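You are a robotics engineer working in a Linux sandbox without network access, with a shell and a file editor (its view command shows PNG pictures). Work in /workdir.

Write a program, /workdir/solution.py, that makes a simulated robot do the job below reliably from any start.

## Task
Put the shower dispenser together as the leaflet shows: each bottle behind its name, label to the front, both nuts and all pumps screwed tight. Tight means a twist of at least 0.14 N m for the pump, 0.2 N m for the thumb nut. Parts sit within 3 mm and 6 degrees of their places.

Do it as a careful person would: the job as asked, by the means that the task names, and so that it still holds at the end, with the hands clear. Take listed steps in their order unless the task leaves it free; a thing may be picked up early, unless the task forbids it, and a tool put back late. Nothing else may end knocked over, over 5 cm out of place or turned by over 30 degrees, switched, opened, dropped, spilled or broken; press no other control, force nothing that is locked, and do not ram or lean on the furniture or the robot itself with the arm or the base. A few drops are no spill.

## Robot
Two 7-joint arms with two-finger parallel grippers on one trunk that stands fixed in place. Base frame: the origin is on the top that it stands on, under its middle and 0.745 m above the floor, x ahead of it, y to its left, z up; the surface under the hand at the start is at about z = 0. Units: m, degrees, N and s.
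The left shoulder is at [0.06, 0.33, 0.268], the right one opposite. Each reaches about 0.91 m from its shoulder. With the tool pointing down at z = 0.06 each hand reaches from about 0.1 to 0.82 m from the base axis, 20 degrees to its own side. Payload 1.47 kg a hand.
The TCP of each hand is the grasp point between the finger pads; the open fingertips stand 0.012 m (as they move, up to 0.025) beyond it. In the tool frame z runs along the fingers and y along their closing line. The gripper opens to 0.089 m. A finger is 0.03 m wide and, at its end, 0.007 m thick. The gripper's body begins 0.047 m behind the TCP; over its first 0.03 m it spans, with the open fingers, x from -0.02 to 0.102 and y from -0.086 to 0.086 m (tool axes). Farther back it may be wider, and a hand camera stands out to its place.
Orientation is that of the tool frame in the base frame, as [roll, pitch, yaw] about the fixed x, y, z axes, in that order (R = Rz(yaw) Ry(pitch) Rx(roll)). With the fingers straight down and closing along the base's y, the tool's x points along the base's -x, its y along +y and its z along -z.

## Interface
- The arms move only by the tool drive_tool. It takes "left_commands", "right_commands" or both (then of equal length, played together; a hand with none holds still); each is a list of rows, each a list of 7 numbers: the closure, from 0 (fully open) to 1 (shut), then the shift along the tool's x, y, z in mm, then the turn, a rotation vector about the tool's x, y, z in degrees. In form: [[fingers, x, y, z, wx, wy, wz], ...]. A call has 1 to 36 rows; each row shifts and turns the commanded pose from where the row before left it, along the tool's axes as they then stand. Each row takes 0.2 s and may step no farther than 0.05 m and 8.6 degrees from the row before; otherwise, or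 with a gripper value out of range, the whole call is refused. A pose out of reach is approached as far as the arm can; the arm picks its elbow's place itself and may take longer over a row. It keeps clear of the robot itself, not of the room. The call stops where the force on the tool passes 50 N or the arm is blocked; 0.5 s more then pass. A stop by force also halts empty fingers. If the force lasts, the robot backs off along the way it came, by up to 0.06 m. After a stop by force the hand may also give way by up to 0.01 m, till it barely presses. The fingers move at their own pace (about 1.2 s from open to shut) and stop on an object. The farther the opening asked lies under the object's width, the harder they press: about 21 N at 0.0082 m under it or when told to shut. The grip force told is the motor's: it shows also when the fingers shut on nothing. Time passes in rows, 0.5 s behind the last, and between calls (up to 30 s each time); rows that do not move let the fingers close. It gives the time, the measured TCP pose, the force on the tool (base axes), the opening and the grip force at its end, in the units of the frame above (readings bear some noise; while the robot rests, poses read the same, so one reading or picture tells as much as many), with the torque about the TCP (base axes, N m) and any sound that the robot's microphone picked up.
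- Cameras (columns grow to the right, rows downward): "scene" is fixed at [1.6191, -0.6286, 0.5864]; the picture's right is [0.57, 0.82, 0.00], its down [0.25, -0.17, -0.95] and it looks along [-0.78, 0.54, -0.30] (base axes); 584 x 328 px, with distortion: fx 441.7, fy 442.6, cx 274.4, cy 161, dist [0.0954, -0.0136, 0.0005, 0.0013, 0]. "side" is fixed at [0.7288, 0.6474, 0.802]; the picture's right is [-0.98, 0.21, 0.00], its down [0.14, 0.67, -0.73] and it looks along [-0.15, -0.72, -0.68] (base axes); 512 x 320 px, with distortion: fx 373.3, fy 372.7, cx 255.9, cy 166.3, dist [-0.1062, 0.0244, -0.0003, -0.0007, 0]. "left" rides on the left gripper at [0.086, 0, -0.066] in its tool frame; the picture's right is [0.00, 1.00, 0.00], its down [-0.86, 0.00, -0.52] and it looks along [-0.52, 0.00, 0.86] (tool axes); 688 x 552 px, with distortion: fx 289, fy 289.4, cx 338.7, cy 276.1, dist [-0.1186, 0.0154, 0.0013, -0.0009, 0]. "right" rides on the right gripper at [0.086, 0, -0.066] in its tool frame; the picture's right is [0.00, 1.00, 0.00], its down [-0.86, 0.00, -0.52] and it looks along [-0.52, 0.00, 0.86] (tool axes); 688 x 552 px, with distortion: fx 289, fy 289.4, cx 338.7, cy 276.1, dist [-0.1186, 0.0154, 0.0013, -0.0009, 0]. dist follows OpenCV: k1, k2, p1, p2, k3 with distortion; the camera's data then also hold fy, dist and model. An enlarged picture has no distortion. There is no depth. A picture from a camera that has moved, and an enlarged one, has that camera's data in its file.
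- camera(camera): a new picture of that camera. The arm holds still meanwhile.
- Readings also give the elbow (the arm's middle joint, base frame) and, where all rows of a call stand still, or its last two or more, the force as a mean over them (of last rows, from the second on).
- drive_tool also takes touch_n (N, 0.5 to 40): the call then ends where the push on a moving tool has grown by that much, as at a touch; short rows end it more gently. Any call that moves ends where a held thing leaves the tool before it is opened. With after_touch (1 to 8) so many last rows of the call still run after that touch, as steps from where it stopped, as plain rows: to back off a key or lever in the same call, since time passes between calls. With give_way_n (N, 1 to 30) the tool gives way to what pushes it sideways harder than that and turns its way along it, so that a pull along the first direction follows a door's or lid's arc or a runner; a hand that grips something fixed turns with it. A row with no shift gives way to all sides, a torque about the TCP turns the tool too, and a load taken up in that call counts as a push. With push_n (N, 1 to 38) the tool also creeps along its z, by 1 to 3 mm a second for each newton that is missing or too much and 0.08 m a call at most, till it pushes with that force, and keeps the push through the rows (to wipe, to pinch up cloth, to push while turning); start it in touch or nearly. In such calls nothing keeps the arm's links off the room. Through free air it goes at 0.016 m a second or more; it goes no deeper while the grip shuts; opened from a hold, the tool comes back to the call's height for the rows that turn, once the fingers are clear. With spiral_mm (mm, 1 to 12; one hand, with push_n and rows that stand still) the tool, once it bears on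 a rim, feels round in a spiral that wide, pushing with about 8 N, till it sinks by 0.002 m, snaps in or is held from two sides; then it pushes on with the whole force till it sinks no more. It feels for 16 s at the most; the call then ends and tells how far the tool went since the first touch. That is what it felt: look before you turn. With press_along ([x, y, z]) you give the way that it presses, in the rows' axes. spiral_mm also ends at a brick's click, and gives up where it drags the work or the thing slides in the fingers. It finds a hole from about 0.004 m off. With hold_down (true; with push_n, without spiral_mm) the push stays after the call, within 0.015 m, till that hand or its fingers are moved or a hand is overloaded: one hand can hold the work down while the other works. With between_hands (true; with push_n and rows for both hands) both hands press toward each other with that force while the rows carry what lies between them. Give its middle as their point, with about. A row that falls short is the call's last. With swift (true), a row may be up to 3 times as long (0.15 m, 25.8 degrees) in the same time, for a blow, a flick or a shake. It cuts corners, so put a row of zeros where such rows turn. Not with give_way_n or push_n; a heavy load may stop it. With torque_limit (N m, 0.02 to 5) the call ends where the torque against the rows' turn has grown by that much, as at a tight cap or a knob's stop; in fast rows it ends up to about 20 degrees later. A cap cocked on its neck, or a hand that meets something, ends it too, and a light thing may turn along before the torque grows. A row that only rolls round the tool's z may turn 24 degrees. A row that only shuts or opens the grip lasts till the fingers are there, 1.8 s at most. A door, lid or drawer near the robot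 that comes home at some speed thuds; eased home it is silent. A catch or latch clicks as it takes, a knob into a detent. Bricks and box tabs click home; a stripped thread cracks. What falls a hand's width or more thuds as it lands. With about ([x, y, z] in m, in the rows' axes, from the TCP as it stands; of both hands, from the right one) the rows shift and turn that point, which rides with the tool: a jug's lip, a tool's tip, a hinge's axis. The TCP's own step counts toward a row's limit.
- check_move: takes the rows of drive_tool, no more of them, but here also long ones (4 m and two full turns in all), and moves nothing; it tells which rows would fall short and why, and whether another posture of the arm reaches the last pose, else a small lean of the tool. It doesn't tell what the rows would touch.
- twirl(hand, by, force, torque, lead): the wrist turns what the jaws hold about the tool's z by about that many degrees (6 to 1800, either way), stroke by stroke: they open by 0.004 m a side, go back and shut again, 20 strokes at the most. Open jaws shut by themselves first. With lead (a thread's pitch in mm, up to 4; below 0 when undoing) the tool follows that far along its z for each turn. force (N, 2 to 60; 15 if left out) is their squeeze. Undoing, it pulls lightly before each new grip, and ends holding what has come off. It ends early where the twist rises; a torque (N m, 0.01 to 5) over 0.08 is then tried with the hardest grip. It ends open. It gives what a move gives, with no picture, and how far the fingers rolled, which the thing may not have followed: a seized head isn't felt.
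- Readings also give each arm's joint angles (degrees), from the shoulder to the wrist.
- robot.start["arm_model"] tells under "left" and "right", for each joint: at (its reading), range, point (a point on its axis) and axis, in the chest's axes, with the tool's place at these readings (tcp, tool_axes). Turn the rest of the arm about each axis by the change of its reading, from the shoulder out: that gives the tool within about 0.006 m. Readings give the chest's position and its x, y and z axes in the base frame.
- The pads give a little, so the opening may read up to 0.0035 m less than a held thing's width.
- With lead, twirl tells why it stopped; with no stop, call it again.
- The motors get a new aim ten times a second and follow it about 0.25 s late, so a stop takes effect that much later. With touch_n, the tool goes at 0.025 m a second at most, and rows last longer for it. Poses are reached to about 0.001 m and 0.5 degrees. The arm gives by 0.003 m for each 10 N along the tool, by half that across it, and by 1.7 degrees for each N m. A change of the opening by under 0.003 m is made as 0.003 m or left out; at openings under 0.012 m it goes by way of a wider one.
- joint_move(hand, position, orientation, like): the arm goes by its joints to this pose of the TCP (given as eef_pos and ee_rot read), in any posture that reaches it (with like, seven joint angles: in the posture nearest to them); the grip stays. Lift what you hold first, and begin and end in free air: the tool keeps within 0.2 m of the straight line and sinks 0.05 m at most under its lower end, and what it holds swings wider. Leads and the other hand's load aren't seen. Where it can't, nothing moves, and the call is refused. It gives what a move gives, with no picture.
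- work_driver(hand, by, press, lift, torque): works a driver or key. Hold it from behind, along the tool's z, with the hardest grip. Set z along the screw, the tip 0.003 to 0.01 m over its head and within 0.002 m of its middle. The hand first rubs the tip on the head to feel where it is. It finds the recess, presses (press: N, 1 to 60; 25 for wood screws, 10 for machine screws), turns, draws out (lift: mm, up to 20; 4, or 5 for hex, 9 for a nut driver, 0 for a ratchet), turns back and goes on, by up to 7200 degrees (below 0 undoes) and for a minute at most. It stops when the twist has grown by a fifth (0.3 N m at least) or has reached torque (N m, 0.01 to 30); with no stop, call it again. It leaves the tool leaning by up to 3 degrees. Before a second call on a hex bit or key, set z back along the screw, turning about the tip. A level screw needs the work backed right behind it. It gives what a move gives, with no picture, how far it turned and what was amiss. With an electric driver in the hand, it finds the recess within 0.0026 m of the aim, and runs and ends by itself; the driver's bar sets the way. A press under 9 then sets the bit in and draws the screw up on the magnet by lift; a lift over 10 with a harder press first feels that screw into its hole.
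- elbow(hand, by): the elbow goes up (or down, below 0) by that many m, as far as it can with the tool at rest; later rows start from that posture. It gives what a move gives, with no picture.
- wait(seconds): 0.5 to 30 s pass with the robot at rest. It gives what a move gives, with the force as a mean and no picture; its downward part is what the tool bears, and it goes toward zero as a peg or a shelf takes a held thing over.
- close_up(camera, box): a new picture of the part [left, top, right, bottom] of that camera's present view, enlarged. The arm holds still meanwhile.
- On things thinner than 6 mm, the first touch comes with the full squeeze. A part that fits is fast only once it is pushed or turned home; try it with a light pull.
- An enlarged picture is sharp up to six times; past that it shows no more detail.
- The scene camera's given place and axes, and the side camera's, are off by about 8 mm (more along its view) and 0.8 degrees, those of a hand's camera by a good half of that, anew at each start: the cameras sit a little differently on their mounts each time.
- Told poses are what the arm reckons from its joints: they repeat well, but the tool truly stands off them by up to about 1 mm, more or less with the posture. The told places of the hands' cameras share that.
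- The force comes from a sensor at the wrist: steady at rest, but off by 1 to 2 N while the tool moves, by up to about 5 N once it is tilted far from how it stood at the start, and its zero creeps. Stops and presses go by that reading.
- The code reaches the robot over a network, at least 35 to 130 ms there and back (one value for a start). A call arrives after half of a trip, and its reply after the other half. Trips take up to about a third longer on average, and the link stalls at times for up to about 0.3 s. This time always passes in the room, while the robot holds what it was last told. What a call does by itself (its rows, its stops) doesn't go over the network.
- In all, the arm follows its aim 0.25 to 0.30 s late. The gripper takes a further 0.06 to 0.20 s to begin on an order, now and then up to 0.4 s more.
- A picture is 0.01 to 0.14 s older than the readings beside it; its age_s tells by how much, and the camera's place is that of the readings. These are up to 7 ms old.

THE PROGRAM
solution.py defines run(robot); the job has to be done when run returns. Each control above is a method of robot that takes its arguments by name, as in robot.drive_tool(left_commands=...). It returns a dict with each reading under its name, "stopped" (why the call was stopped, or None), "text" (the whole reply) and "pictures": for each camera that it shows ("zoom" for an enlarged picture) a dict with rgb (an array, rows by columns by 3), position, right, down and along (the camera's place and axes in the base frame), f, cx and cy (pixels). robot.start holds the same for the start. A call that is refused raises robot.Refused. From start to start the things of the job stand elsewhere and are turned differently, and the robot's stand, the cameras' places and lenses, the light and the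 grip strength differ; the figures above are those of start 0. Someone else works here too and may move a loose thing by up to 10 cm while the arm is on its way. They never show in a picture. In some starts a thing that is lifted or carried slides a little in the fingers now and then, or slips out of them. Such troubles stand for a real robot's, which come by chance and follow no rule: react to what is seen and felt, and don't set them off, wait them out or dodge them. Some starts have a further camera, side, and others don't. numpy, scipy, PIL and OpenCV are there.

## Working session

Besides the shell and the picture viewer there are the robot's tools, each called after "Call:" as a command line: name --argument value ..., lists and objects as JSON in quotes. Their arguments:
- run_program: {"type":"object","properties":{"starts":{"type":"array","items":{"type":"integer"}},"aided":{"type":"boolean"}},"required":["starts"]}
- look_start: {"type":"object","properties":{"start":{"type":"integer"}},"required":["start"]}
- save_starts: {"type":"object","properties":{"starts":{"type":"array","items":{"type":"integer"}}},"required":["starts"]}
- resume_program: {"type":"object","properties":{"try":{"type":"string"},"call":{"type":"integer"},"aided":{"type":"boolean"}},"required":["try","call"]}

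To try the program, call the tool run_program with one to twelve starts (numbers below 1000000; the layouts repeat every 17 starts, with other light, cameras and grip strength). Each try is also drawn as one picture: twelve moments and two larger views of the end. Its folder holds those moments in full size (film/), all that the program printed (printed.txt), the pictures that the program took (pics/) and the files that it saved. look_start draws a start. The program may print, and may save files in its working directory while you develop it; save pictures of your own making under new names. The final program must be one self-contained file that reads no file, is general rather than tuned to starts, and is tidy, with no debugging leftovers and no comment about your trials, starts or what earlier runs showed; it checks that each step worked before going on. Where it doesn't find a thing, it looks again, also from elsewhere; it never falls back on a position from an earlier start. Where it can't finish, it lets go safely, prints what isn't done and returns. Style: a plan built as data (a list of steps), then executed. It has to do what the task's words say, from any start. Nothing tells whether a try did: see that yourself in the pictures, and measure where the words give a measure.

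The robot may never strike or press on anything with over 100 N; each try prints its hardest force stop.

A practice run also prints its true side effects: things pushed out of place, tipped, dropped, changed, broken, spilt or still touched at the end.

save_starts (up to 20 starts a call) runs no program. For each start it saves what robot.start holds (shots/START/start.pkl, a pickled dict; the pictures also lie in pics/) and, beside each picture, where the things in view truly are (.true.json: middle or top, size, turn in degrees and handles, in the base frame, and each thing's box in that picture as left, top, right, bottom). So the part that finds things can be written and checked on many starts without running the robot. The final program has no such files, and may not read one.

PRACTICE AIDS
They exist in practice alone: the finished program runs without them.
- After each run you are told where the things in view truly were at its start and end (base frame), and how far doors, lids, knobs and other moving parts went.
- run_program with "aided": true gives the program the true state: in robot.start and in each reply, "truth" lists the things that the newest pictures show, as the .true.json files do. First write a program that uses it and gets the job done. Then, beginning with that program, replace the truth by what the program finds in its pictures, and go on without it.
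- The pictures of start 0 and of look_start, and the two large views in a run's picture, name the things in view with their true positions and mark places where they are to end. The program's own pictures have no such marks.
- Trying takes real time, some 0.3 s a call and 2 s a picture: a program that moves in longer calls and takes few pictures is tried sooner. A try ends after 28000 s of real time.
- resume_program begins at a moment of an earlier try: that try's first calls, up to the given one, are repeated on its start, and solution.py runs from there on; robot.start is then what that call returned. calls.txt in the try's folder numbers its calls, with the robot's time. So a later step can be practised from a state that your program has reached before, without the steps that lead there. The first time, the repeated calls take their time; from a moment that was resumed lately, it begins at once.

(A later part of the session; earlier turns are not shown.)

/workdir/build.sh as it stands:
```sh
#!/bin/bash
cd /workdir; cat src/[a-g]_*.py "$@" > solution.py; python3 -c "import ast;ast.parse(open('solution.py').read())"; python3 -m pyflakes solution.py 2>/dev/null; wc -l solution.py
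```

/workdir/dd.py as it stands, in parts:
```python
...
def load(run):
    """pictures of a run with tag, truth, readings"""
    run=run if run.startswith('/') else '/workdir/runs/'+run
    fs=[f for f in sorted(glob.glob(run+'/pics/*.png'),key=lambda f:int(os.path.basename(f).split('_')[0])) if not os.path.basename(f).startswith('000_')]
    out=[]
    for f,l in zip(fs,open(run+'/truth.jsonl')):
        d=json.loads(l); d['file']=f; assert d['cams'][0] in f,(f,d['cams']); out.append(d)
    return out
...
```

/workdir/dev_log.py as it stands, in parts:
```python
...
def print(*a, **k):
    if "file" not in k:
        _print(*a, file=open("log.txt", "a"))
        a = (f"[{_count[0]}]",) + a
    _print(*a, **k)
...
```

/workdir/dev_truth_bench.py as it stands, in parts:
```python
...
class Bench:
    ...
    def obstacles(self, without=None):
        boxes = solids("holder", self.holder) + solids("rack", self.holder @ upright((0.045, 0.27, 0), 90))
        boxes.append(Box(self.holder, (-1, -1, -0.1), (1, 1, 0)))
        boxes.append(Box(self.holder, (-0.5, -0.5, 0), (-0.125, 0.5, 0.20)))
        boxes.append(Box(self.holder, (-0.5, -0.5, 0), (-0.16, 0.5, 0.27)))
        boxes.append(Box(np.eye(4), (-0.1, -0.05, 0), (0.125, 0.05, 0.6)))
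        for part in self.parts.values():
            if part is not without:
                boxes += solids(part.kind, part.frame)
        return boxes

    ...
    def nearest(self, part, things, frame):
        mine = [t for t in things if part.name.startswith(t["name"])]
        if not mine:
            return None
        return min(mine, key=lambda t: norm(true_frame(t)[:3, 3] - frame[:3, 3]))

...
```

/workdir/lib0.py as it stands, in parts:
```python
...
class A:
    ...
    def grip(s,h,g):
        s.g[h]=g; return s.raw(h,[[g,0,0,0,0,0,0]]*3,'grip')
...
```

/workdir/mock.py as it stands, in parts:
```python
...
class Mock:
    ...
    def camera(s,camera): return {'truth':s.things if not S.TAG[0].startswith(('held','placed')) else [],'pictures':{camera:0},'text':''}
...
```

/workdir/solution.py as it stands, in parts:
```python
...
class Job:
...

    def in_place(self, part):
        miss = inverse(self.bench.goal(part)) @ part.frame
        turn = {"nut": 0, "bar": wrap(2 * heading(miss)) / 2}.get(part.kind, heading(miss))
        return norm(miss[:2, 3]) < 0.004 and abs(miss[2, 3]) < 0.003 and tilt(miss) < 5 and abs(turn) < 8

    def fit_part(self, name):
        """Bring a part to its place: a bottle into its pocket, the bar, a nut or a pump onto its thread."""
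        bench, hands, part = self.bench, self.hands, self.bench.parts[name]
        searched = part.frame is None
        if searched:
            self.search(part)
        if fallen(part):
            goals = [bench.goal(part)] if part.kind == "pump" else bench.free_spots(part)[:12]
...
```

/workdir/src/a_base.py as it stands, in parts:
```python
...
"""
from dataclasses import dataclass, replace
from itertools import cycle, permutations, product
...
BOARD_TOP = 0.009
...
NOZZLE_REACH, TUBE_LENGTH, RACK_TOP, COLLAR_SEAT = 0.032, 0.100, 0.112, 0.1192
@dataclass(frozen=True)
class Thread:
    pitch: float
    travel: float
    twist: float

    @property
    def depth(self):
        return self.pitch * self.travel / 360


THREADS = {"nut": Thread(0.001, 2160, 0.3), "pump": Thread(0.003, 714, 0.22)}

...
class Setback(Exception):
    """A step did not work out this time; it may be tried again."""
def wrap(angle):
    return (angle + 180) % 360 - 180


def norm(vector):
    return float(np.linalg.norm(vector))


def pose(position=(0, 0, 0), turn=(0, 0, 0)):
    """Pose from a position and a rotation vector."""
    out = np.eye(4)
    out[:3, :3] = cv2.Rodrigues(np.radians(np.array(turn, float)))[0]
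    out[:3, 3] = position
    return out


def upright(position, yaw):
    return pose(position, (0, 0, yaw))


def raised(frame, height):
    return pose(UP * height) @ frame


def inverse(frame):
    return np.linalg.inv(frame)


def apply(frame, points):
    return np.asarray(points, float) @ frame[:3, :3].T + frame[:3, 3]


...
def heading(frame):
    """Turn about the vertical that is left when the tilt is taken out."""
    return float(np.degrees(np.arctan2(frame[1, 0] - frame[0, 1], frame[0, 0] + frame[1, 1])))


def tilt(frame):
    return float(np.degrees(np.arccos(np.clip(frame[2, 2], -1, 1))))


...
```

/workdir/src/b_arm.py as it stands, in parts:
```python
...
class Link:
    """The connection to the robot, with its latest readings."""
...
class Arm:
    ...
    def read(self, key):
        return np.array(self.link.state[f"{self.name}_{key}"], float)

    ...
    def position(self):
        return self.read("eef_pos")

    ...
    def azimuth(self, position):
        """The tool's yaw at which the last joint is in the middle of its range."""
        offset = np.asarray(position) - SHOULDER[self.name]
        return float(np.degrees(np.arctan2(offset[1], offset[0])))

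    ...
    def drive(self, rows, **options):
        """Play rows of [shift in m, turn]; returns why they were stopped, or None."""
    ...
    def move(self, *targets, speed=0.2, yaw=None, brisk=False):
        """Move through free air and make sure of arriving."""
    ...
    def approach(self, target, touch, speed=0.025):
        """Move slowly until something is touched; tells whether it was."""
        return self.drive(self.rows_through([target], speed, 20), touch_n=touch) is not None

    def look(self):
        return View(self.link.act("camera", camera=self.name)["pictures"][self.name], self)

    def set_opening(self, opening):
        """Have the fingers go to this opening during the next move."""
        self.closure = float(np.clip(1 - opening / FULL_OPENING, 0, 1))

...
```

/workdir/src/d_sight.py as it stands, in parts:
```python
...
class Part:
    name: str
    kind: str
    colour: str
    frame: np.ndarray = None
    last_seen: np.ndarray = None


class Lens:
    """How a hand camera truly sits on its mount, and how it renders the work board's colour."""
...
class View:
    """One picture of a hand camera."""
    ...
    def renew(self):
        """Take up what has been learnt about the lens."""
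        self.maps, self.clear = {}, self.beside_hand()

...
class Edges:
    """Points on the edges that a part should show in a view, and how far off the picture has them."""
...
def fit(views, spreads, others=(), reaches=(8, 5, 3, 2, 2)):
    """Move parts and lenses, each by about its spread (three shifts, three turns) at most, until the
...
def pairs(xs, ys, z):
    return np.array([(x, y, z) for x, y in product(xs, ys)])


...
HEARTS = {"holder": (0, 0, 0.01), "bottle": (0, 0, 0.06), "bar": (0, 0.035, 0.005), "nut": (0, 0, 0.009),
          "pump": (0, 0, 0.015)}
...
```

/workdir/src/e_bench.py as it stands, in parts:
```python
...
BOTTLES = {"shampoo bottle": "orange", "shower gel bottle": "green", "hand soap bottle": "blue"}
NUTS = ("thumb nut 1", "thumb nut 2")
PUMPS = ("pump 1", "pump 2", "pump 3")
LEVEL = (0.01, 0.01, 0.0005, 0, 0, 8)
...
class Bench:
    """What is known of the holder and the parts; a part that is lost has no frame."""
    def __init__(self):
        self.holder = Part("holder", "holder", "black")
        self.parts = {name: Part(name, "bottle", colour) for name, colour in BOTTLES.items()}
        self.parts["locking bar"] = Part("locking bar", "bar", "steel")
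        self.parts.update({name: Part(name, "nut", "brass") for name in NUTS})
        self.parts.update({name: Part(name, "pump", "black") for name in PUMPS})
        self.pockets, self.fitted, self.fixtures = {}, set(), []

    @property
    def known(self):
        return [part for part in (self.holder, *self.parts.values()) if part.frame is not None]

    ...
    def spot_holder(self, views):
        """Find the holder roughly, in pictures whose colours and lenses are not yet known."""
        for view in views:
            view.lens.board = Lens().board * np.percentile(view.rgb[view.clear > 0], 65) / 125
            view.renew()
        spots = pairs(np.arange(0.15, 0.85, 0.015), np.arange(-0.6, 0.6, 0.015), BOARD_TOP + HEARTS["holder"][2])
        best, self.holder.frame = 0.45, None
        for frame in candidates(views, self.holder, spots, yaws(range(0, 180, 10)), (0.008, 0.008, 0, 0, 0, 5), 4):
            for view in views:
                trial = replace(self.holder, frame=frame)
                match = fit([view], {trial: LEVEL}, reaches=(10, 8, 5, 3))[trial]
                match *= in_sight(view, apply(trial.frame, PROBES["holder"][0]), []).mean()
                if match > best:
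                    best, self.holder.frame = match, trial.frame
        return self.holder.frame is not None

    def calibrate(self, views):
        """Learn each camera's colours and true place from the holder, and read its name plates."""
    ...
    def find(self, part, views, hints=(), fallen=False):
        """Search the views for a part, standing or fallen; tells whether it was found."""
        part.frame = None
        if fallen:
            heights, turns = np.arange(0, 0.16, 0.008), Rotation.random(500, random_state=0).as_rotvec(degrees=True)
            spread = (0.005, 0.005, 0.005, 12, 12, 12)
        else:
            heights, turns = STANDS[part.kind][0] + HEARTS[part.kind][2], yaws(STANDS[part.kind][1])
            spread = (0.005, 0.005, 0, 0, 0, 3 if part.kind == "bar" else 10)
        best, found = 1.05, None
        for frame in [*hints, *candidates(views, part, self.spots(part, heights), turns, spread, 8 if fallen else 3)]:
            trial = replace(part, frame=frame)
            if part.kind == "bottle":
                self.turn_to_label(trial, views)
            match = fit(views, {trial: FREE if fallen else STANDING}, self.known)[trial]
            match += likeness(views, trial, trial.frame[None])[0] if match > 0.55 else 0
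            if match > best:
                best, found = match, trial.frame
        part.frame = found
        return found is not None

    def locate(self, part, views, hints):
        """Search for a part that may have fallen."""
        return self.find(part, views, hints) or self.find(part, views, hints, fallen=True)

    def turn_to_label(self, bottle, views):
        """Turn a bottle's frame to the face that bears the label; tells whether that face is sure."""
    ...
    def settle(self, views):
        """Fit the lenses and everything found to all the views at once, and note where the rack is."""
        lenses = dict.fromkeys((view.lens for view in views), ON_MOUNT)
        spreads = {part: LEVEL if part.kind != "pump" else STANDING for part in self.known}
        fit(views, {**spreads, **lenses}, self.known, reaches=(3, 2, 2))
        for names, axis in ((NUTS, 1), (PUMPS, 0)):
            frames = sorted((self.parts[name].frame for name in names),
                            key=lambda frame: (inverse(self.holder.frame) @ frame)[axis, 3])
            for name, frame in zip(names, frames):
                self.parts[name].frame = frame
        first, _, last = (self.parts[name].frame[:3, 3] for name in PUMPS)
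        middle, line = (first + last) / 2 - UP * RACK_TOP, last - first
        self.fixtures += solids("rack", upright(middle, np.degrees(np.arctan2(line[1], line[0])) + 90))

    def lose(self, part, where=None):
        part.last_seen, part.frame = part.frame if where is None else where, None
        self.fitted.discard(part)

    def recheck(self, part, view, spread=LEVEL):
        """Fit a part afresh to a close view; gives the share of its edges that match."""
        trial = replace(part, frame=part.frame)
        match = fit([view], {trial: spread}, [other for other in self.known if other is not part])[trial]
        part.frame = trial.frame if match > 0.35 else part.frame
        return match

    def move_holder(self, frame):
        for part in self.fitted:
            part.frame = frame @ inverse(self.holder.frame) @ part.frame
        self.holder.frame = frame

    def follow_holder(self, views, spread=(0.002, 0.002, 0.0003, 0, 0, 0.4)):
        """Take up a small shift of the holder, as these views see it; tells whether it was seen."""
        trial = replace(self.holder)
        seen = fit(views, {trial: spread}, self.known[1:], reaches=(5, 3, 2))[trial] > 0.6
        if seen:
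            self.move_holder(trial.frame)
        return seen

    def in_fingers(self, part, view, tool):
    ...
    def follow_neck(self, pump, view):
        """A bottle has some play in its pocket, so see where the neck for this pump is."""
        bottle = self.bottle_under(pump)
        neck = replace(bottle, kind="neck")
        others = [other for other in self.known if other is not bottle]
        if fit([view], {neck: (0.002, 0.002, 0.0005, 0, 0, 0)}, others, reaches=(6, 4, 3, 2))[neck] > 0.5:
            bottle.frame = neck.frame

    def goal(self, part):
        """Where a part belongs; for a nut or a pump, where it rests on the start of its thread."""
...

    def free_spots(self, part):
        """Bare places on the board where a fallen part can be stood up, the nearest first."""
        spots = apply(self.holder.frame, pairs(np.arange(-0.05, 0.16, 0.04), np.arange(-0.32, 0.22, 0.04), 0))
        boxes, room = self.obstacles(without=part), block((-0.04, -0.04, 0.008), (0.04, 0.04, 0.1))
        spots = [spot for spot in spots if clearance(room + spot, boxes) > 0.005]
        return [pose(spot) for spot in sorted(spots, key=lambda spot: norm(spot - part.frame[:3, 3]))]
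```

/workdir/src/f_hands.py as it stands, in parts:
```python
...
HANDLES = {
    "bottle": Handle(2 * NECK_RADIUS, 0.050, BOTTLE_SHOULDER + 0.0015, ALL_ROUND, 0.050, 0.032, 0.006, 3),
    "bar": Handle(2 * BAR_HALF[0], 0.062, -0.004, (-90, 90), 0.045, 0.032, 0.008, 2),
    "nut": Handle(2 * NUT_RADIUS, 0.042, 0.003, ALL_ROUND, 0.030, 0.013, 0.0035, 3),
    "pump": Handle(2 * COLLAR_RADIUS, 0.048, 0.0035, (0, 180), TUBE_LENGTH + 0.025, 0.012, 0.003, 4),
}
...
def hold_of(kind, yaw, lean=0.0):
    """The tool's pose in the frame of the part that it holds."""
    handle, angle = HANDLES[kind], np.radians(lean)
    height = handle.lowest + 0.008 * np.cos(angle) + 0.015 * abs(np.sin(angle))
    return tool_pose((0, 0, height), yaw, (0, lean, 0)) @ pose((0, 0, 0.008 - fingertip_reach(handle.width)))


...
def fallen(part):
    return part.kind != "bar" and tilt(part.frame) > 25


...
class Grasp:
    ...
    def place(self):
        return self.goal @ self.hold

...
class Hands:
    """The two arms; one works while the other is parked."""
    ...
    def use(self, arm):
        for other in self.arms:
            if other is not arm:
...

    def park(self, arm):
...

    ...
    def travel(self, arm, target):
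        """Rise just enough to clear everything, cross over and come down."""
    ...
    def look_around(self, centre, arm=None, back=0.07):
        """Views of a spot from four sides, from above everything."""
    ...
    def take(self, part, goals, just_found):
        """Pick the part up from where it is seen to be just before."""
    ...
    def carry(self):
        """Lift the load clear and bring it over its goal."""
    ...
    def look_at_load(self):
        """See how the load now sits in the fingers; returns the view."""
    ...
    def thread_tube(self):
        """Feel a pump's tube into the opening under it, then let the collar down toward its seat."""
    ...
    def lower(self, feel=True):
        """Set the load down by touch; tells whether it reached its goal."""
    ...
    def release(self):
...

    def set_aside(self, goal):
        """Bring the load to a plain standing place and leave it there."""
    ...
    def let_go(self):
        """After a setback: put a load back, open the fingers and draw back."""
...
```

Call:
resume_program --try "020_start0" --call 139 --aided true

```text
start 0: the program ran to its end; ended at 410 s after 79 calls; force stops 0; side effects: none; picture: runs/023_start0/film.png
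truly, at the start (base frame, m): shampoo bottle middle [0.56, -0.288, 0.075], turned 96.0 degrees; shower gel bottle middle [0.47, -0.23, 0.075], turned 82.0 degrees; hand soap bottle middle [0.642, -0.324, 0.075], turned 167.0 degrees; locking bar middle [0.655, -0.03, 0.024], turned 90.0 degrees; pump middle [0.635, 0.247, 0.091], turned -180.0 degrees; pump middle [0.56, 0.247, 0.091], turned -180.0 degrees; pump middle [0.485, 0.247, 0.091], turned -180.0 degrees; thumb nut middle [0.65, 0.16, 0.017], turned 90.0 degrees; thumb nut middle [0.57, 0.16, 0.017], turned 90.0 degrees; shower dispenser leaflet middle [0.235, 0.001, 0.133], turned 105.0 degrees; dispenser holder middle [0.515, -0.03, 0.077], turned 90.0 degrees; beige work board middle [0.56, -0.03, 0.061], turned 90.0 degrees
truly, at the end (base frame, m): shampoo bottle middle [0.514, -0.1, 0.087], turned 90.0 degrees; shower gel bottle middle [0.515, -0.029, 0.087], turned 90.0 degrees; hand soap bottle middle [0.514, 0.041, 0.087], turned 90.0 degrees; locking bar middle [0.515, -0.03, 0.129], turned 90.0 degrees; pump middle [0.635, 0.248, 0.091], turned -180.0 degrees; pump middle [0.56, 0.248, 0.091], turned -180.0 degrees; pump middle [0.485, 0.247, 0.091], turned -180.0 degrees; thumb nut middle [0.65, 0.16, 0.017], turned 90.0 degrees; thumb nut middle [0.515, -0.152, 0.14], turned -102.0 degrees; dispenser holder middle [0.515, -0.03, 0.077], turned 90.0 degrees; beige work board middle [0.56, -0.03, 0.061], turned 90.0 degrees; shower dispenser leaflet middle [0.235, 0.001, 0.133], turned 105.0 degrees; red work board middle [0.44, 0.08, -0.17], turned 90.0 degrees
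start yaw -112.2 z 0.1587 op 0.0260 Fz -0.2 Mz -0.07 [-154.0] 
  grip yaw 41.1 z 0.1586 op 0.0260 Fz 0.3 Mz -0.03 [-154.0] 
step 4 limit 0.15 yaw 38.6 z 0.1583 op 0.0260 Fz -0.3 Mz -0.1 [-153.0] STOP
  grip yaw 20.2 z 0.1582 op 0.0256 Fz -0.3 Mz 0.04 [-153.0] 
step 4 limit 0.2 yaw 11.9 z 0.1578 op 0.0256 Fz -0.4 Mz -0.09 [-161.0] STOP
  grip yaw 27.0 z 0.1578 op 0.0256 Fz -0.3 Mz 0.0 [-161.0] 
step 4 limit 0.25 yaw 17.4 z 0.1577 op 0.0252 Fz -0.3 Mz -0.21 [-162.0] STOP
  grip yaw 34.1 z 0.1577 op 0.0260 Fz -0.1 Mz -0.04 [-162.0] 
step 4 limit 0.3 yaw 14.2 z 0.1576 op 0.0252 Fz 0.0 Mz -0.17 [-165.0] STOP
  grip yaw 41.1 z 0.1576 op 0.0256 Fz -0.8 Mz -0.02 [-165.0] 
step 4 limit 0.35 yaw -30.9 z 0.1573 op 0.0260 Fz -0.5 Mz 0.11 [-166.0] 
  grip yaw 20.1 z 0.1578 op 0.0256 Fz 0.0 Mz 0.05 [-166.0] 
step 4 limit 0.4 yaw -51.8 z 0.1574 op 0.0256 Fz -0.1 Mz 0.24 [-167.0] 
  grip yaw 33.9 z 0.1577 op 0.0256 Fz 0.1 Mz 0.07 [-167.0] 
step 12 limit 0.3 yaw -22.0 z 0.1576 op 0.0256 Fz -0.4 Mz -0.06 [-167.0] STOP
  grip yaw 20.1 z 0.1575 op 0.0256 Fz 0.3 Mz 0.01 [-167.0] 
step 12 limit 0.4 yaw -51.8 z 0.1570 op 0.0252 Fz -0.2 Mz 0.31 [-167.0] 
  grip yaw 34.0 z 0.1576 op 0.0256 Fz -0.3 Mz 0.06 [-168.0] 
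step 12 limit 0.5 yaw -38.1 z 0.1572 op 0.0256 Fz -0.3 Mz 0.07 [-168.0] 
  grip yaw 20.1 z 0.1579 op 0.0256 Fz 0.0 Mz 0.05 [-168.0] 
step 24 limit 0.4 yaw -51.8 z 0.1577 op 0.0252 Fz -0.7 Mz 0.19 [-168.0] 
  grip yaw 33.9 z 0.1577 op 0.0256 Fz -0.5 Mz -0.07 [-168.0] 
step 24 limit 0.5 yaw -38.1 z 0.1573 op 0.0256 Fz 0.5 Mz 0.07 [-168.0] 
  grip yaw 20.0 z 0.1571 op 0.0256 Fz -0.4 Mz 0.07 [-168.0] 
step 24 limit 0.6 yaw -51.9 z 0.1572 op 0.0252 Fz -0.3 Mz 0.2 [-168.0] 
undo limit 0.1 yaw -19.1 z 0.1570 op 0.0252 Fz -0.5 Mz 0.26 [-168.0] STOP
undo limit 0.15 yaw -19.2 z 0.1570 op 0.0252 Fz -0.4 Mz 0.19 [-168.0] STOP
undo limit 0.2 yaw -18.6 z 0.1570 op 0.0252 Fz 0.0 Mz 0.17 [-168.0] STOP
undo limit 0.25 yaw -17.2 z 0.1569 op 0.0252 Fz -0.4 Mz 0.16 [-168.0] STOP
undo limit 0.3 yaw -15.5 z 0.1571 op 0.0252 Fz -0.1 Mz 0.02 [-168.0] STOP
undo limit 0.35 yaw 15.9 z 0.1571 op 0.0252 Fz -0.4 Mz 0.01 [-137.0] 
undo limit 0.4 yaw 15.9 z 0.1570 op 0.0252 Fz -0.4 Mz -0.01 [-102.0]
```

```bash
cd /workdir && cat > dev_exp2.py <<'EOF'


def run(robot):
    link = Link(robot); arm = Arm(link, "right"); arm.closure = 1.0
    def nut(r):
        return [(x["name"][:4], x["yaw"]) for x in r.get("truth", []) if x["name"][:4] in ("pump", "sham") and abs(x["centre"][1] + 0.1) < 0.02]
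    def show(tag):
        r = link.state
        print(tag, "yaw %.1f z %.4f op %.4f" % (arm.yaw, arm.position[2], arm.opening), "Fz", r["right_contact_force"][2], "Mz", r["right_moment"][2], nut(r), "STOP" if r.get("stopped") else "")
    def regrip():
        arm.grip(0.044); arm.grip()
    robot.camera(camera="right")
    arm.drive([np.zeros(6)]); show("start")
    regrip(); show("regrip")
    for k in range(12):
        arm.drive([np.array([0, 0, 0, 0, 0, -1.5])] + [np.zeros(6)]); show(f"undo")
    for k in range(24):
        arm.drive([np.array([0, 0, 0, 0, 0, 1.5])] + [np.zeros(6)]); show(f"tighten")
    regrip(); show("regrip")
    for k in range(12):
        arm.drive([np.array([0, 0, 0, 0, 0, -1.5])] + [np.zeros(6)]); show(f"undo")
    arm.grip(0.044)
EOF
./build.sh dev_exp2.py; for r in 020_start0 020_start6; do awk '/STEP screw pump/,/turned/' runs/$r/log.txt | grep -E "drive 3  |turned" | sed -E 's/.*\[[-0-9.]+, [-0-9.]+, ([-0-9.]+)\] F .* M \[.*, ([-0-9.]+)\] op.*/\1:\2/' | tr '\n' ' '; echo; done
```

```text
1452 solution.py
23.1:0.1 21.0:0.14 19.0:0.16 17.1:0.19 15.0:0.18 13.3:0.21   # turned 704 -158.3:0.12 -160.3:0.16 -162.3:0.19 -164.5:0.21   # turned 705 -157.1:0.13 -159.0:0.14 -160.9:0.17 -163.0:0.18 -165.0:0.2 -167.0:0.22   # turned 704 
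-21.7:0.01 -23.6:0.15 -25.3:0.16 -27.3:0.17 -29.1:0.19 -31.0:0.2 -33.3:0.23   # turned 705 -21.1:0.14 -23.2:0.15 -25.1:0.18 -27.2:0.2 -29.0:0.21   # turned 705 -21.3:0.01 -23.2:0.16 -25.1:0.18 -27.1:0.19 -29.0:0.21   # turned 704 
```

Call:
resume_program --try "020_start0" --call 267 --aided true

```text
start 0: the program ran to its end; ended at 617 s after 55 calls; force stops 0; side effects: none; picture: runs/024_start0/film.png
truly, at the start (base frame, m): shampoo bottle middle [0.56, -0.288, 0.075], turned 96.0 degrees; shower gel bottle middle [0.47, -0.23, 0.075], turned 82.0 degrees; hand soap bottle middle [0.642, -0.324, 0.075], turned 167.0 degrees; locking bar middle [0.655, -0.03, 0.024], turned 90.0 degrees; pump middle [0.635, 0.247, 0.091], turned -180.0 degrees; pump middle [0.56, 0.247, 0.091], turned -180.0 degrees; pump middle [0.485, 0.247, 0.091], turned -180.0 degrees; thumb nut middle [0.65, 0.16, 0.017], turned 90.0 degrees; thumb nut middle [0.57, 0.16, 0.017], turned 90.0 degrees; shower dispenser leaflet middle [0.235, 0.001, 0.133], turned 105.0 degrees; dispenser holder middle [0.515, -0.03, 0.077], turned 90.0 degrees; beige work board middle [0.56, -0.03, 0.061], turned 90.0 degrees
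truly, at the end (base frame, m): shampoo bottle middle [0.515, -0.1, 0.087], turned 92.0 degrees; shower gel bottle middle [0.515, -0.029, 0.087], turned 90.0 degrees; hand soap bottle middle [0.514, 0.041, 0.087], turned 90.0 degrees; locking bar middle [0.515, -0.03, 0.129], turned 90.0 degrees; pump middle [0.635, 0.248, 0.091], turned -180.0 degrees; pump middle [0.56, 0.248, 0.091], turned -180.0 degrees; pump middle [0.522, -0.099, 0.11], turned 100.0 degrees; thumb nut middle [0.515, 0.092, 0.14], turned 94.0 degrees; thumb nut middle [0.515, -0.152, 0.14], turned -167.0 degrees; dispenser holder middle [0.515, -0.03, 0.077], turned 90.0 degrees; beige work board middle [0.56, -0.03, 0.061], turned 90.0 degrees; shower dispenser leaflet middle [0.235, 0.001, 0.133], turned 105.0 degrees; red work board middle [0.44, 0.08, -0.17], turned 90.0 degrees
0.4 Mz 0.16 [('sham', 88.0), ('pump', 96.0)] 
tighten yaw 17.5 z 0.1682 op 0.0329 Fz -0.4 Mz 0.18 [('sham', 88.0), ('pump', 94.0)] 
tighten yaw 16.0 z 0.1682 op 0.0329 Fz -0.6 Mz 0.19 [('sham', 88.0), ('pump', 93.0)] 
tighten yaw 14.6 z 0.1682 op 0.0329 Fz -0.5 Mz 0.19 [('sham', 88.0), ('pump', 91.0)] 
tighten yaw 13.1 z 0.1682 op 0.0329 Fz -0.5 Mz 0.22 [('sham', 88.0), ('pump', 90.0)] 
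tighten yaw 11.6 z 0.1682 op 0.0329 Fz -0.1 Mz 0.19 [('sham', 88.0), ('pump', 89.0)] 
tighten yaw 10.1 z 0.1682 op 0.0329 Fz -0.1 Mz 0.23 [('sham', 88.0), ('pump', 89.0)] 
tighten yaw 8.7 z 0.1682 op 0.0329 Fz -0.1 Mz 0.23 [('sham', 88.0), ('pump', 89.0)] 
tighten yaw 7.2 z 0.1682 op 0.0329 Fz -0.6 Mz 0.22 [('sham', 88.0), ('pump', 87.0)] 
tighten yaw 5.7 z 0.1682 op 0.0329 Fz -0.3 Mz 0.22 [('sham', 88.0), ('pump', 86.0)] 
tighten yaw 4.1 z 0.1682 op 0.0329 Fz -0.4 Mz 0.22 [('sham', 88.0), ('pump', 85.0)] 
tighten yaw 2.7 z 0.1682 op 0.0329 Fz -0.5 Mz 0.2 [('sham', 88.0), ('pump', 85.0)] 
tighten yaw 1.2 z 0.1682 op 0.0329 Fz -0.4 Mz 0.22 [('sham', 88.0), ('pump', 84.0)] 
tighten yaw -0.3 z 0.1682 op 0.0324 Fz -0.2 Mz 0.23 [('sham', 88.0), ('pump', 83.0)] 
tighten yaw -1.9 z 0.1682 op 0.0324 Fz -0.6 Mz 0.21 [('sham', 88.0), ('pump', 83.0)] 
tighten yaw -3.4 z 0.1682 op 0.0329 Fz -0.7 Mz 0.19 [('sham', 88.0), ('pump', 83.0)] 
tighten yaw -4.8 z 0.1682 op 0.0329 Fz -0.5 Mz 0.19 [('sham', 88.0), ('pump', 83.0)] 
regrip yaw -5.1 z 0.1682 op 0.0329 Fz -0.3 Mz 0.0 [('sham', 88.0), ('pump', 83.0)] 
undo yaw -3.6 z 0.1682 op 0.0329 Fz -0.3 Mz -0.01 [('sham', 90.0), ('pump', 84.0)] 
undo yaw -2.3 z 0.1682 op 0.0329 Fz -0.4 Mz -0.01 [('sham', 91.0), ('pump', 86.0)] 
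undo yaw -1.0 z 0.1682 op 0.0329 Fz -0.4 Mz -0.25 [('sham', 92.0), ('pump', 87.0)] 
undo yaw 0.4 z 0.1683 op 0.0329 Fz 0.1 Mz -0.26 [('sham', 92.0), ('pump', 88.0)] 
undo yaw 1.8 z 0.1683 op 0.0329 Fz -0.5 Mz -0.23 [('sham', 92.0), ('pump', 90.0)] 
undo yaw 3.3 z 0.1683 op 0.0329 Fz -0.5 Mz -0.24 [('sham', 92.0), ('pump', 91.0)] 
undo yaw 4.8 z 0.1683 op 0.0329 Fz -0.5 Mz -0.24 [('sham', 92.0), ('pump', 93.0)] 
undo yaw 6.3 z 0.1683 op 0.0329 Fz -0.5 Mz -0.22 [('sham', 92.0), ('pump', 95.0)] 
undo yaw 7.8 z 0.1683 op 0.0329 Fz -0.5 Mz -0.22 [('sham', 92.0), ('pump', 96.0)] 
undo yaw 9.4 z 0.1683 op 0.0329 Fz -0.4 Mz -0.19 [('sham', 92.0), ('pump', 98.0)] 
undo yaw 10.8 z 0.1684 op 0.0329 Fz -0.4 Mz -0.19 [('sham', 92.0), ('pump', 99.0)] 
undo yaw 12.3 z 0.1684 op 0.0329 Fz -0.3 Mz -0.16 [('sham', 92.0), ('pump', 101.0)]
```

```bash
cd /workdir && head -24 runs/024_start0/printed.txt
```

```text
start yaw 13.3 z 0.1682 op 0.0329 Fz -0.5 Mz 0.21 [('sham', 88.0), ('pump', 89.0)] 
regrip yaw 13.0 z 0.1681 op 0.0329 Fz -0.3 Mz -0.01 [('sham', 88.0), ('pump', 90.0)] 
undo yaw 14.4 z 0.1681 op 0.0329 Fz -0.7 Mz -0.01 [('sham', 90.0), ('pump', 91.0)] 
undo yaw 15.8 z 0.1681 op 0.0329 Fz -0.8 Mz -0.01 [('sham', 91.0), ('pump', 92.0)] 
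undo yaw 17.1 z 0.1681 op 0.0329 Fz -0.2 Mz -0.24 [('sham', 92.0), ('pump', 93.0)] 
undo yaw 18.4 z 0.1681 op 0.0329 Fz -0.6 Mz -0.21 [('sham', 92.0), ('pump', 95.0)] 
undo yaw 19.9 z 0.1681 op 0.0329 Fz -0.7 Mz -0.2 [('sham', 92.0), ('pump', 97.0)] 
undo yaw 21.4 z 0.1681 op 0.0329 Fz -0.5 Mz -0.18 [('sham', 92.0), ('pump', 98.0)] 
undo yaw 22.9 z 0.1681 op 0.0329 Fz -0.9 Mz -0.16 [('sham', 92.0), ('pump', 100.0)] 
undo yaw 24.4 z 0.1681 op 0.0329 Fz -0.7 Mz -0.15 [('sham', 92.0), ('pump', 101.0)] 
undo yaw 25.9 z 0.1683 op 0.0329 Fz -0.2 Mz -0.15 [('sham', 92.0), ('pump', 103.0)] 
undo yaw 27.4 z 0.1684 op 0.0329 Fz -0.1 Mz -0.13 [('sham', 92.0), ('pump', 104.0)] 
undo yaw 28.9 z 0.1684 op 0.0329 Fz -0.5 Mz -0.1 [('sham', 92.0), ('pump', 105.0)] 
undo yaw 30.4 z 0.1684 op 0.0329 Fz -0.7 Mz -0.09 [('sham', 92.0), ('pump', 107.0)] 
tighten yaw 29.0 z 0.1684 op 0.0329 Fz -0.5 Mz 0.0 [('sham', 91.0), ('pump', 106.0)] 
tighten yaw 27.5 z 0.1683 op 0.0329 Fz -0.8 Mz 0.0 [('sham', 89.0), ('pump', 104.0)] 
tighten yaw 26.1 z 0.1683 op 0.0329 Fz -0.8 Mz 0.09 [('sham', 88.0), ('pump', 103.0)] 
tighten yaw 24.7 z 0.1683 op 0.0329 Fz -0.7 Mz 0.11 [('sham', 88.0), ('pump', 102.0)] 
tighten yaw 23.4 z 0.1683 op 0.0329 Fz -0.6 Mz 0.11 [('sham', 88.0), ('pump', 100.0)] 
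tighten yaw 21.9 z 0.1683 op 0.0329 Fz -0.7 Mz 0.13 [('sham', 88.0), ('pump', 99.0)] 
tighten yaw 20.5 z 0.1683 op 0.0329 Fz -0.7 Mz 0.14 [('sham', 88.0), ('pump', 97.0)] 
tighten yaw 19.0 z 0.1683 op 0.0329 Fz -0.4 Mz 0.16 [('sham', 88.0), ('pump', 96.0)] 
tighten yaw 17.5 z 0.1682 op 0.0329 Fz -0.4 Mz 0.18 [('sham', 88.0), ('pump', 94.0)] 
tighten yaw 16.0 z 0.1682 op 0.0329 Fz -0.6 Mz 0.19 [('sham', 88.0), ('pump', 93.0)] 
```

```bash
cd /workdir && for d in runs/01[6-9]* runs/020*; do echo -n "$(basename $d | cut -d_ -f2):$(grep -oE 'op [0-9.]+ [0-9.]+' $d/log.txt | awk '$3>10{s+=$3;n++} END{printf "%.1f", s/(n?n:1)}') "; done; echo; python3 - <<'EOF'
import pickle
s=pickle.load(open('/workdir/shots/0/start.pkl','rb'))
print([j['range'] for j in s['arm_model']['left']['joints']] if 'joints' in s['arm_model']['left'] else s['arm_model']['left'].keys())
EOF
```

```text
start1:22.9 start6:24.9 start1:22.9 start15:27.9 start2:27.8 start3:27.9 start4:27.9 start5:25.0 start1:0.0 start10:22.9 start11:19.9 start12:27.9 start13:26.8 start14:27.8 start16:27.8 start17:27.8 start18:25.5 start19:19.6 start7:27.9 start8:27.1 start9:24.9 start0:20.9 start6:24.9 
dict_keys(['at', 'range', 'point', 'axis', 'slides', 'tcp', 'tool_axes'])grep: runs/018_start1/log.txt: No such file or directory
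```

```bash
cd /workdir && rm -rf src_v2 && cp -r src src_v2 && python3 - <<'EOF'
import re
def sub(path, old, new):
    s=open(path).read(); assert s.count(old)==1, (path, old, s.count(old)); open(path,'w').write(s.replace(old,new))

sub('src/a_base.py','''class Thread:
    pitch: float
    travel: float
    twist: float
''','''class Thread:
    """Its pitch, the turn from its start until it is tight, the twist to feel, and the last pull after that."""
    pitch: float
    travel: float
    twist: float
    last_pull: int
''')
sub('src/a_base.py','''THREADS = {"nut": Thread(0.001, 2160, 0.3), "pump": Thread(0.003, 714, 0.22)}''',
'''THREADS = {"nut": Thread(0.001, 2160, 0.22, 75), "pump": Thread(0.003, 714, 0.17, 9)}''')
sub('src/a_base.py','from dataclasses import','from contextlib import suppress\nfrom dataclasses import')

sub('src/d_sight.py','''    frame: np.ndarray = None
    last_seen: np.ndarray = None
''','''    frame: np.ndarray = None
    last_seen: np.ndarray = None
    home: np.ndarray = None
    screwed: float = 0.0
''')

sub('src/e_bench.py','''        """Find the holder roughly, in pictures whose colours and lenses are not yet known."""
        for view in views:
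            view.lens.board = Lens().board * np.percentile(view.rgb[view.clear > 0], 65) / 125
            view.renew()
        spots = pairs(np.arange(0.15, 0.85, 0.015), np.arange(-0.6, 0.6, 0.015), BOARD_TOP + HEARTS["holder"][2])
        best, self.holder.frame = 0.45, None
''','''        """The holder's rough pose, front and back not told apart, or None."""
        spots = pairs(np.arange(0.15, 0.85, 0.015), np.arange(-0.6, 0.6, 0.015), BOARD_TOP + HEARTS["holder"][2])
        best, found = 0.45, None
''')
sub('src/e_bench.py','''                    best, self.holder.frame = match, trial.frame
        return self.holder.frame is not None
''','''                    best, found = match, trial.frame
        return found
''')
sub('src/e_bench.py','''        self.pockets, self.fitted, self.fixtures = {}, set(), []
''','''        self.pockets, self.fitted, self.fixtures = {}, set(), []
        self.holder_in_doubt = False
''')
sub('src/e_bench.py','''        first, _, last = (self.parts''','''        for part in self.parts.values():
            part.home = part.frame
        first, _, last = (self.parts''')
sub('src/e_bench.py','''    def follow_holder(self, views, spread=(0.002, 0.002, 0.0003, 0, 0, 0.4)):
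        """Take up a small shift of the holder, as these views see it; tells whether it was seen."""
        trial = replace(self.holder)
        seen = fit(views, {trial: spread}, self.known[1:], reaches=(5, 3, 2))[trial] > 0.6
        if seen:
            self.move_holder(trial.frame)
        return seen
''','''    def follow_holder(self, views):
        """Take up a small shift of the holder, as these views see it."""
        trial, parts = replace(self.holder), self.known[1:]
        match = fit(views, {trial: (0.002, 0.002, 0.0003, 0, 0, 0.4)}, parts, reaches=(5, 3, 2))[trial]
        if match > 0.6:
            self.move_holder(trial.frame)
        elif match < 0.45 and sum(len(Edges(view, trial, parts, 2).points) for view in views) > 40:
            self.holder_in_doubt = True
            raise Setback("the holder is not where it was seen")

    def regain_holder(self, views):
        """Find the holder again after it has been moved."""
        for frame in (self.holder.frame, self.spot_holder(views)):
            if frame is None:
                continue
            if abs(wrap(heading(frame) - heading(self.holder.frame))) > 90:
                frame = frame @ pose(turn=(0, 0, 180))
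            trial, before = replace(self.holder, frame=frame), self.holder.frame
            self.move_holder(frame)
            self.holder_in_doubt = fit(views, {trial: LEVEL}, self.known[1:])[trial] < 0.65
            self.move_holder(before if self.holder_in_doubt else trial.frame)
            if not self.holder_in_doubt:
                return
        raise Setback("the holder is not to be found")
''')
sub('src/e_bench.py','''    def free_spots(self, part):''','''    def in_place(self, part):
        miss = inverse(self.goal(part)) @ part.frame
        depth = THREADS[part.kind].depth if part.kind in THREADS else 0
        turn = wrap(2 * heading(miss)) / 2 if part.kind == "bar" else heading(miss)
        return (norm(miss[:2, 3]) < 0.004 and -depth - 0.003 < miss[2, 3] < 0.003 and tilt(miss) < 5
                and (abs(turn) < 8 or part.kind == "nut" or part.screwed > 0))

    def screwed_down(self, part):
        height = part.frame[2, 3] - self.goal(part)[2, 3] + THREADS[part.kind].depth
        return self.in_place(part) and height < 0.0025

    def free_spots(self, part):''')
EOF
cat > src/g_job.py <<'EOF'


# ---------------------------------------------------------------- the job

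STROKE = 270


class Job:
    def __init__(self, robot):
        self.link = Link(robot)
        self.bench = Bench()
        self.hands = Hands(self.link, self.bench)
        self.views = [View(robot.start["pictures"][arm.name], arm) for arm in self.hands.arms
                      if arm.name in robot.start["pictures"]]
        self.overviews = cycle([(0.45, 0.0), (0.45, -0.25), (0.45, 0.25)])

    def find_holder(self):
        """Find the holder, and let both cameras learn their true places from it."""
        bench = self.bench
        views, self.views = self.views or self.hands.look_around(next(self.overviews)), []
        for view in views:
            view.lens.board = Lens().board * np.percentile(view.rgb[view.clear > 0], 65) / 125
            view.renew()
        bench.holder.frame = bench.spot_holder(views)
        if bench.holder.frame is None:
            raise Setback("the holder is not in sight")
        views = []
        for arm in self.hands.arms:
            views += self.hands.look_around(bench.holder.frame[:3, 3] + (0, 0.05 * arm.side, 0), arm, back=0.02)
        if not bench.calibrate(views):
            raise Setback("the holder and its name plates are not seen clearly")
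        self.views = views

    def find_parts(self):
        bench = self.bench
        for part in bench.parts.values():
            part.frame = None
        for names, side in ((PUMPS, 1), (BOTTLES, -1)):
            group = [bench.parts[name] for name in names]
            spots = [part.frame[:3, 3] for part in group if bench.find(part, self.views)]
            views = self.hands.look_around(np.mean(spots or [apply(bench.holder.frame, (0, 0.25 * side, 0))], axis=0))
            self.views += views
            for part in group:
                part.frame = None
            for part in group:
                bench.find(part, views)
        for part in bench.parts.values():
            found = part.frame is not None or bench.find(part, self.views)
            if not found or part.kind == "bottle" and not bench.turn_to_label(part, self.views):
                self.search(part)
        bench.settle(self.views)

    def search(self, part):
        """Look for a part round where it was last, then over the whole board."""
        bench = self.bench
        if part.frame is not None:
            bench.lose(part)
        hints = []
        centres = [apply(bench.holder.frame, (0.05, y, 0)) for y in (0, -0.25, 0.25)]
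        if part.last_seen is not None:
            hints = [part.last_seen, bench.goal(part)]
            centres.insert(0, part.last_seen[:3, 3])
        for centre in centres:
            views = self.hands.look_around(centre)
            if not bench.locate(part, views, hints):
                continue
            middle = apply(part.frame, HEARTS[part.kind])
            if norm((middle - centre)[:2]) > 0.06:
                views = self.hands.look_around(middle)
                if not bench.locate(part, views, [part.frame]):
                    continue
            if part.kind != "bottle" or fallen(part) or bench.turn_to_label(part, views):
                return
            if bench.turn_to_label(part, views + self.hands.look_around(middle, back=0.13)):
                return
        part.frame = None
        raise Setback(f"the {part.name} is not to be found")

    def stand_up(self, part):
        """Take a fallen part aslant and set it upright where it can be taken properly."""
        goals = [part.home, self.bench.goal(part)] if part.kind == "pump" else self.bench.free_spots(part)[:12]
        self.hands.set_aside(self.hands.take(part, goals, just_found=True).goal)
        self.search(part)
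        if fallen(part):
            raise Setback(f"the {part.name} does not stand")

    def fit_part(self, name):
        """Bring a part to its place: a bottle into its pocket, the bar, a nut or a pump onto its thread."""
        bench, hands, part = self.bench, self.hands, self.bench.parts[name]
        if bench.holder_in_doubt:
            bench.regain_holder(hands.look_around(bench.holder.frame[:3, 3]))
        just_found = part.frame is None
        if just_found:
            self.search(part)
        if fallen(part):
            self.stand_up(part)
        if not bench.in_place(part):
            grasp = hands.take(part, [bench.goal(part)], just_found)
            hands.carry()
            self.seat(grasp)
            hands.release()
            self.check(part, grasp.arm, bench.in_place)
        bench.fitted.add(part)

    def seat(self, grasp):
        """Line the load up with its place, by sight, and set it down there."""
        bench, hands, part = self.bench, self.hands, grasp.part
        turn = pose(turn=(0, 0, heading(inverse(bench.goal(part)) @ grasp.goal)))
        for _ in range(3):
            bench.follow_holder([hands.look_at_load()])
            grasp.goal = bench.goal(part) @ turn
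            if part.kind == "pump":
                if grasp.arm.position[2] - grasp.place[2, 3] > TUBE_LENGTH:
                    hands.thread_tube()
                bench.follow_neck(part, hands.look_at_load())
                grasp.goal = bench.goal(part)
            if hands.lower():
                return
            grasp.arm.move(raised(grasp.arm.aim, 0.025), speed=0.08)
        raise Setback(f"the {part.name} does not go down on its seat")

    def check(self, part, arm, as_it_should):
        """Look at a part from just above it and, if that leaves a doubt, from all sides."""
        bench, view = self.bench, arm.look()
        bench.follow_holder([view])
        spread = (0.003, 0.003, 0.002, 0, 0, 0 if part.kind == "nut" else 3)
        if bench.recheck(part, view, spread) < 0.5 or not as_it_should(part):
            self.search(part)
        if not as_it_should(part):
            raise Setback(f"the {part.name} does not sit as it should")

    def screw(self, name):
        """Turn a nut or a pump down its thread, stroke by stroke, and tighten it."""
        part = self.bench.parts[name]
        self.fit_part(name)
        thread, arm = THREADS[part.kind], self.hands.nearest(part.frame[:3, 3])
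        self.hands.use(arm)
        arm.set_opening(HANDLES[part.kind].width + 0.012)
        self.hands.travel(arm, raised(self.stroke_start(arm, part)[0], 0.055))
        if self.bench.recheck(part, arm.look(), (0.002, 0.002, 0.0003, 0, 0, 3 * (part.kind == "pump"))) < 0.4:
            self.bench.lose(part)
            raise Setback(f"{name} is not seen on its thread")
        snug = False
        while part.screwed < thread.travel + 400:
            room = self.grip_for_stroke(arm, part)
            if not snug:
                fast = np.clip(thread.travel - 60 - part.screwed, 0, room) // 15
                snug = self.twist(arm, part, [15] * int(fast) + [4] * int((room - 15 * fast) // 4), torque_limit=0.12)
            elif self.twist(arm, part, [1.5] * 36, torque_limit=thread.twist):
                # The wrist swings back a little where it stops; the fingers slip before this pull can do harm.
                self.twist(arm, part, [3] * (thread.last_pull // 3))
                break
            else:
                snug = False
        else:
            raise Setback(f"{name} does not come tight")
        arm.grip(HANDLES[part.kind].width + 0.012)
        arm.move(raised(arm.aim, 0.06))
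        self.check(part, arm, self.bench.screwed_down)
        self.bench.fitted.add(part)

    def stroke_start(self, arm, part):
        """The grip on a threaded part that has the wrist far back and spares a nozzle, and its yaw."""
        yaw = arm.azimuth(part.frame[:3, 3]) + STROKE / 2
        if part.kind == "pump":
            yaw = min(yaw, heading(part.frame) + 15 + 180 * np.floor((yaw + 15 - heading(part.frame)) / 180))
        return upright(part.frame[:3, 3], 0) @ hold_of(part.kind, yaw), yaw

    def grip_for_stroke(self, arm, part):
        """Take a fresh grip on a threaded part; gives the turn that the wrist then has room for."""
        width, (tool, yaw) = HANDLES[part.kind].width, self.stroke_start(arm, part)
        gripping = arm.closure > 0.9
        if gripping:
            arm.grip(width + 0.012)
        if gripping and part.kind == "nut":
            arm.move(tool, yaw=yaw, brisk=True)
        else:
            arm.move(*[raised(arm.aim, 0.042)][:gripping], raised(tool, 0.042), yaw=None, brisk=gripping)
            if arm.approach(tool, touch=5):
                raise Setback(f"the fingers met something beside {part.name}")
        arm.grip()
        if abs(arm.opening - width) > 0.005:
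            self.bench.lose(part)
            raise Setback(f"the fingers did not close on {part.name}")
        return yaw - arm.azimuth(part.frame[:3, 3]) + STROKE / 2

    def twist(self, arm, part, steps, **options):
        """Turn the gripped part clockwise, following its thread down; tells whether the twist stopped that."""
        thread, yaw = THREADS[part.kind], arm.yaw
        left = max(0, thread.travel - part.screwed)
        sinking = np.diff(np.minimum(np.cumsum([0, *steps]), left)) / 360 * thread.pitch
        stopped = arm.drive([np.array([0, 0, down, 0, 0, step]) for down, step in zip(sinking, steps)], **options)
        turn = yaw - arm.yaw
        part.frame = part.frame @ pose((0, 0, -min(turn, left) / 360 * thread.pitch), (0, 0, -turn))
        part.screwed += turn
        return stopped is not None and "torque" in stopped

    def inspect(self):
        """Look the finished work over from all sides."""
        bench = self.bench
        views = self.hands.look_around(bench.holder.frame[:3, 3], back=0.04)
        bench.follow_holder(views)
        matches = fit(views, dict.fromkeys(bench.parts.values(), (0.003, 0.003, 0.002, 0, 0, 3)), bench.known)
        amiss = [part.name for part, match in matches.items()
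                 if match < 0.35 or not (bench.screwed_down if part.kind in THREADS else bench.in_place)(part)]
        if amiss:
            raise Setback("not seen in place: " + ", ".join(amiss))

    def clear_hands(self):
        for arm in self.hands.arms:
            self.hands.park(arm)


PLAN = [("find the holder", Job.find_holder), ("find the parts", Job.find_parts)]
PLAN += [(f"stand the {name} behind its name", Job.fit_part, name) for name in BOTTLES]
PLAN += [("lay the locking bar over the necks", Job.fit_part, "locking bar")]
PLAN += [step for name in NUTS + PUMPS
         for step in ((f"set {name} on its thread", Job.fit_part, name), (f"screw {name} tight", Job.screw, name))]
PLAN += [("look the work over", Job.inspect), ("clear the hands", Job.clear_hands)]
ATTEMPTS = 6


def carry_out(job, title, action, *arguments):
    """Try a step until it works; tells whether it did."""
    for _ in range(ATTEMPTS):
        try:
            action(job, *arguments)
            return True
        except Setback as setback:
            print(f"{title}: {setback}")
        with suppress(Setback):
            job.hands.let_go()
    return False


def run(robot):
    job = Job(robot)
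    for number, step in enumerate(PLAN):
        if not carry_out(job, *step):
            with suppress(Setback):
                job.clear_hands()
            print("Not done:", "; ".join(step[0] for step in PLAN[number:]))
            return
    print("The dispenser is put together.")
EOF
grep -o "stopped in row.*" runs/020_start0/log.txt | sort | uniq -c | sort -rn | head -5; cat mock.py | head -60
```

```text
      3 stopped in row 3 (left hand): it sank and bears again, or is held from two sides; the commanded pose is now the measured one
      2 stopped in row 5 (left hand): the force on the tool changed by as much as was asked; the commanded pose now lies on the row's line, as far along as the tool got
      2 stopped in row 13 (right hand): the force on the tool changed by as much as was asked; the commanded pose now lies on the row's line, as far along as the tool got
      1 stopped in row 7 (right hand): the force on the tool changed by as much as was asked; the commanded pose now lies on the row's line, as far along as the tool got
      1 stopped in row 7 (left hand): the force on the tool changed by as much as was asked; the commanded pose now lies on the row's line, as far along as the tool got
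"""kinematic mock for smoke tests of the job logic (truth bench only)"""
import sys,pickle,json,glob,os,numpy as np
from scipy.spatial.transform import Rotation as Rot
sys.path.insert(0,'/workdir')
import solution as S
class Mock:
    class Refused(Exception): pass
    def __init__(s,n):
        s.start=pickle.load(open(f'/workdir/shots/{n}/start.pkl','rb'))
        th={}
        for f in glob.glob(f'/workdir/shots/{n}/pics/*.true.json'):
            for t in json.load(open(f))['things']: th[(t['name'],tuple(t['centre']))]=t
        s.things=list(th.values()); s.start['truth']=s.things
        s.T={};s.op={};s.t=0;s.j7={};s.turn=0
        for h in('left','right'):
            s.T[h]=S.pose(s.start[h+'_eef_pos'],Rot.from_euler('xyz',s.start[h+'_ee_rot'],degrees=True).as_rotvec(degrees=True)); s.op[h]=.0888
            s.j7[h]=s.start[h+'_joint angles'][6]
    def reply(s,stopped=None):
        r={'stopped':stopped,'text':'','t':s.t,'pictures':{}}
        for h in s.T:
            p=s.T[h][:3,3]; az=np.degrees(np.arctan2(*(p-S.SHOULDER[h])[1::-1])); sd=1 if h=='left' else -1
            r.update({h+'_eef_pos':np.round(p,4).tolist(),h+'_ee_rot':np.round(Rot.from_matrix(s.T[h][:3,:3]).as_euler('xyz',degrees=True),1).tolist(),h+'_opening':s.op[h],h+'_finger_force':0,h+'_contact_force':[0,0,0],h+'_moment':[0,0,0.0],h+'_joint angles':[0]*6+[s.j7[h]]})
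        return r
    def drive_tool(s,left_commands=None,right_commands=None,**k):
        h='left' if left_commands else 'right'; rows=left_commands or right_commands; sd=1 if h=='left' else -1
        m=3 if k.get('swift') else 1
        assert 1<=len(rows)<=36
        for r in rows:
            roll=abs(r[4])+abs(r[5])<1e-9
            if np.linalg.norm(r[1:4])>50*m or np.linalg.norm(r[4:])>max(8.6*m,24*roll): raise s.Refused(str(r))
            s.T[h]=s.T[h]@S.pose(np.array(r[1:4])/1000,r[4:]); s.t+=.2
            p=s.T[h][:3,3]; az=np.degrees(np.arctan2(*(p-S.SHOULDER[h])[1::-1]))
            s.j7[h]+=S.wrap(sd*(S.tool_yaw(s.T[h])-az)-s.j7[h])
            if abs(s.j7[h])>175: print('J7',h,s.j7[h])
            s.op[h]=.0888*(1-r[0]) if r[0]<1 else (S.HANDLES[s.kind].width)
            if 'torque_limit' in k:
                s.turn+=r[6]
                if s.turn>S.THREADS[s.kind].travel: s.turn=0; return s.reply('torque')
        s.t+=.5
        return s.reply()
    def camera(s,camera): return {'truth':s.things if not S.TAG[0].startswith(('held','placed')) else [],'pictures':{camera:0},'text':''}
    def joint_move(s,**k): return s.reply()
    def twirl(s,**k): return s.reply('twist')
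os.makedirs('/tmp/mock',exist_ok=True); os.chdir('/tmp/mock')
for n in sys.argv[1:]:
    open('log.txt','w'); m=Mock(n)
    class H(dict):
        def __getitem__(s,k): m.kind=k; return dict.__getitem__(s,k)
    S.HANDLES=H(S.HANDLES)
    ch=S.Hands.choose
    def choose(self,part,goals):
        g=ch(self,part,goals); p=part.frame@g.hold
        print('     ',part.name,g.arm.name,'yaw',round(S.tool_yaw(g.hold)),'lean',S.tool_lean(g.hold).round(),'wrist',round(g.arm.wrist_turn(p)),round(g.arm.wrist_turn(g.goal@g.hold)),'spare %.3f %.3f'%(g.arm.spare_reach(p),g.arm.spare_reach(g.goal@g.hold)))
        return g
    S.Hands.choose=choose
    print('=== start',n); S.run(m); print('sim time',m.t); S.Hands.choose=ch
```

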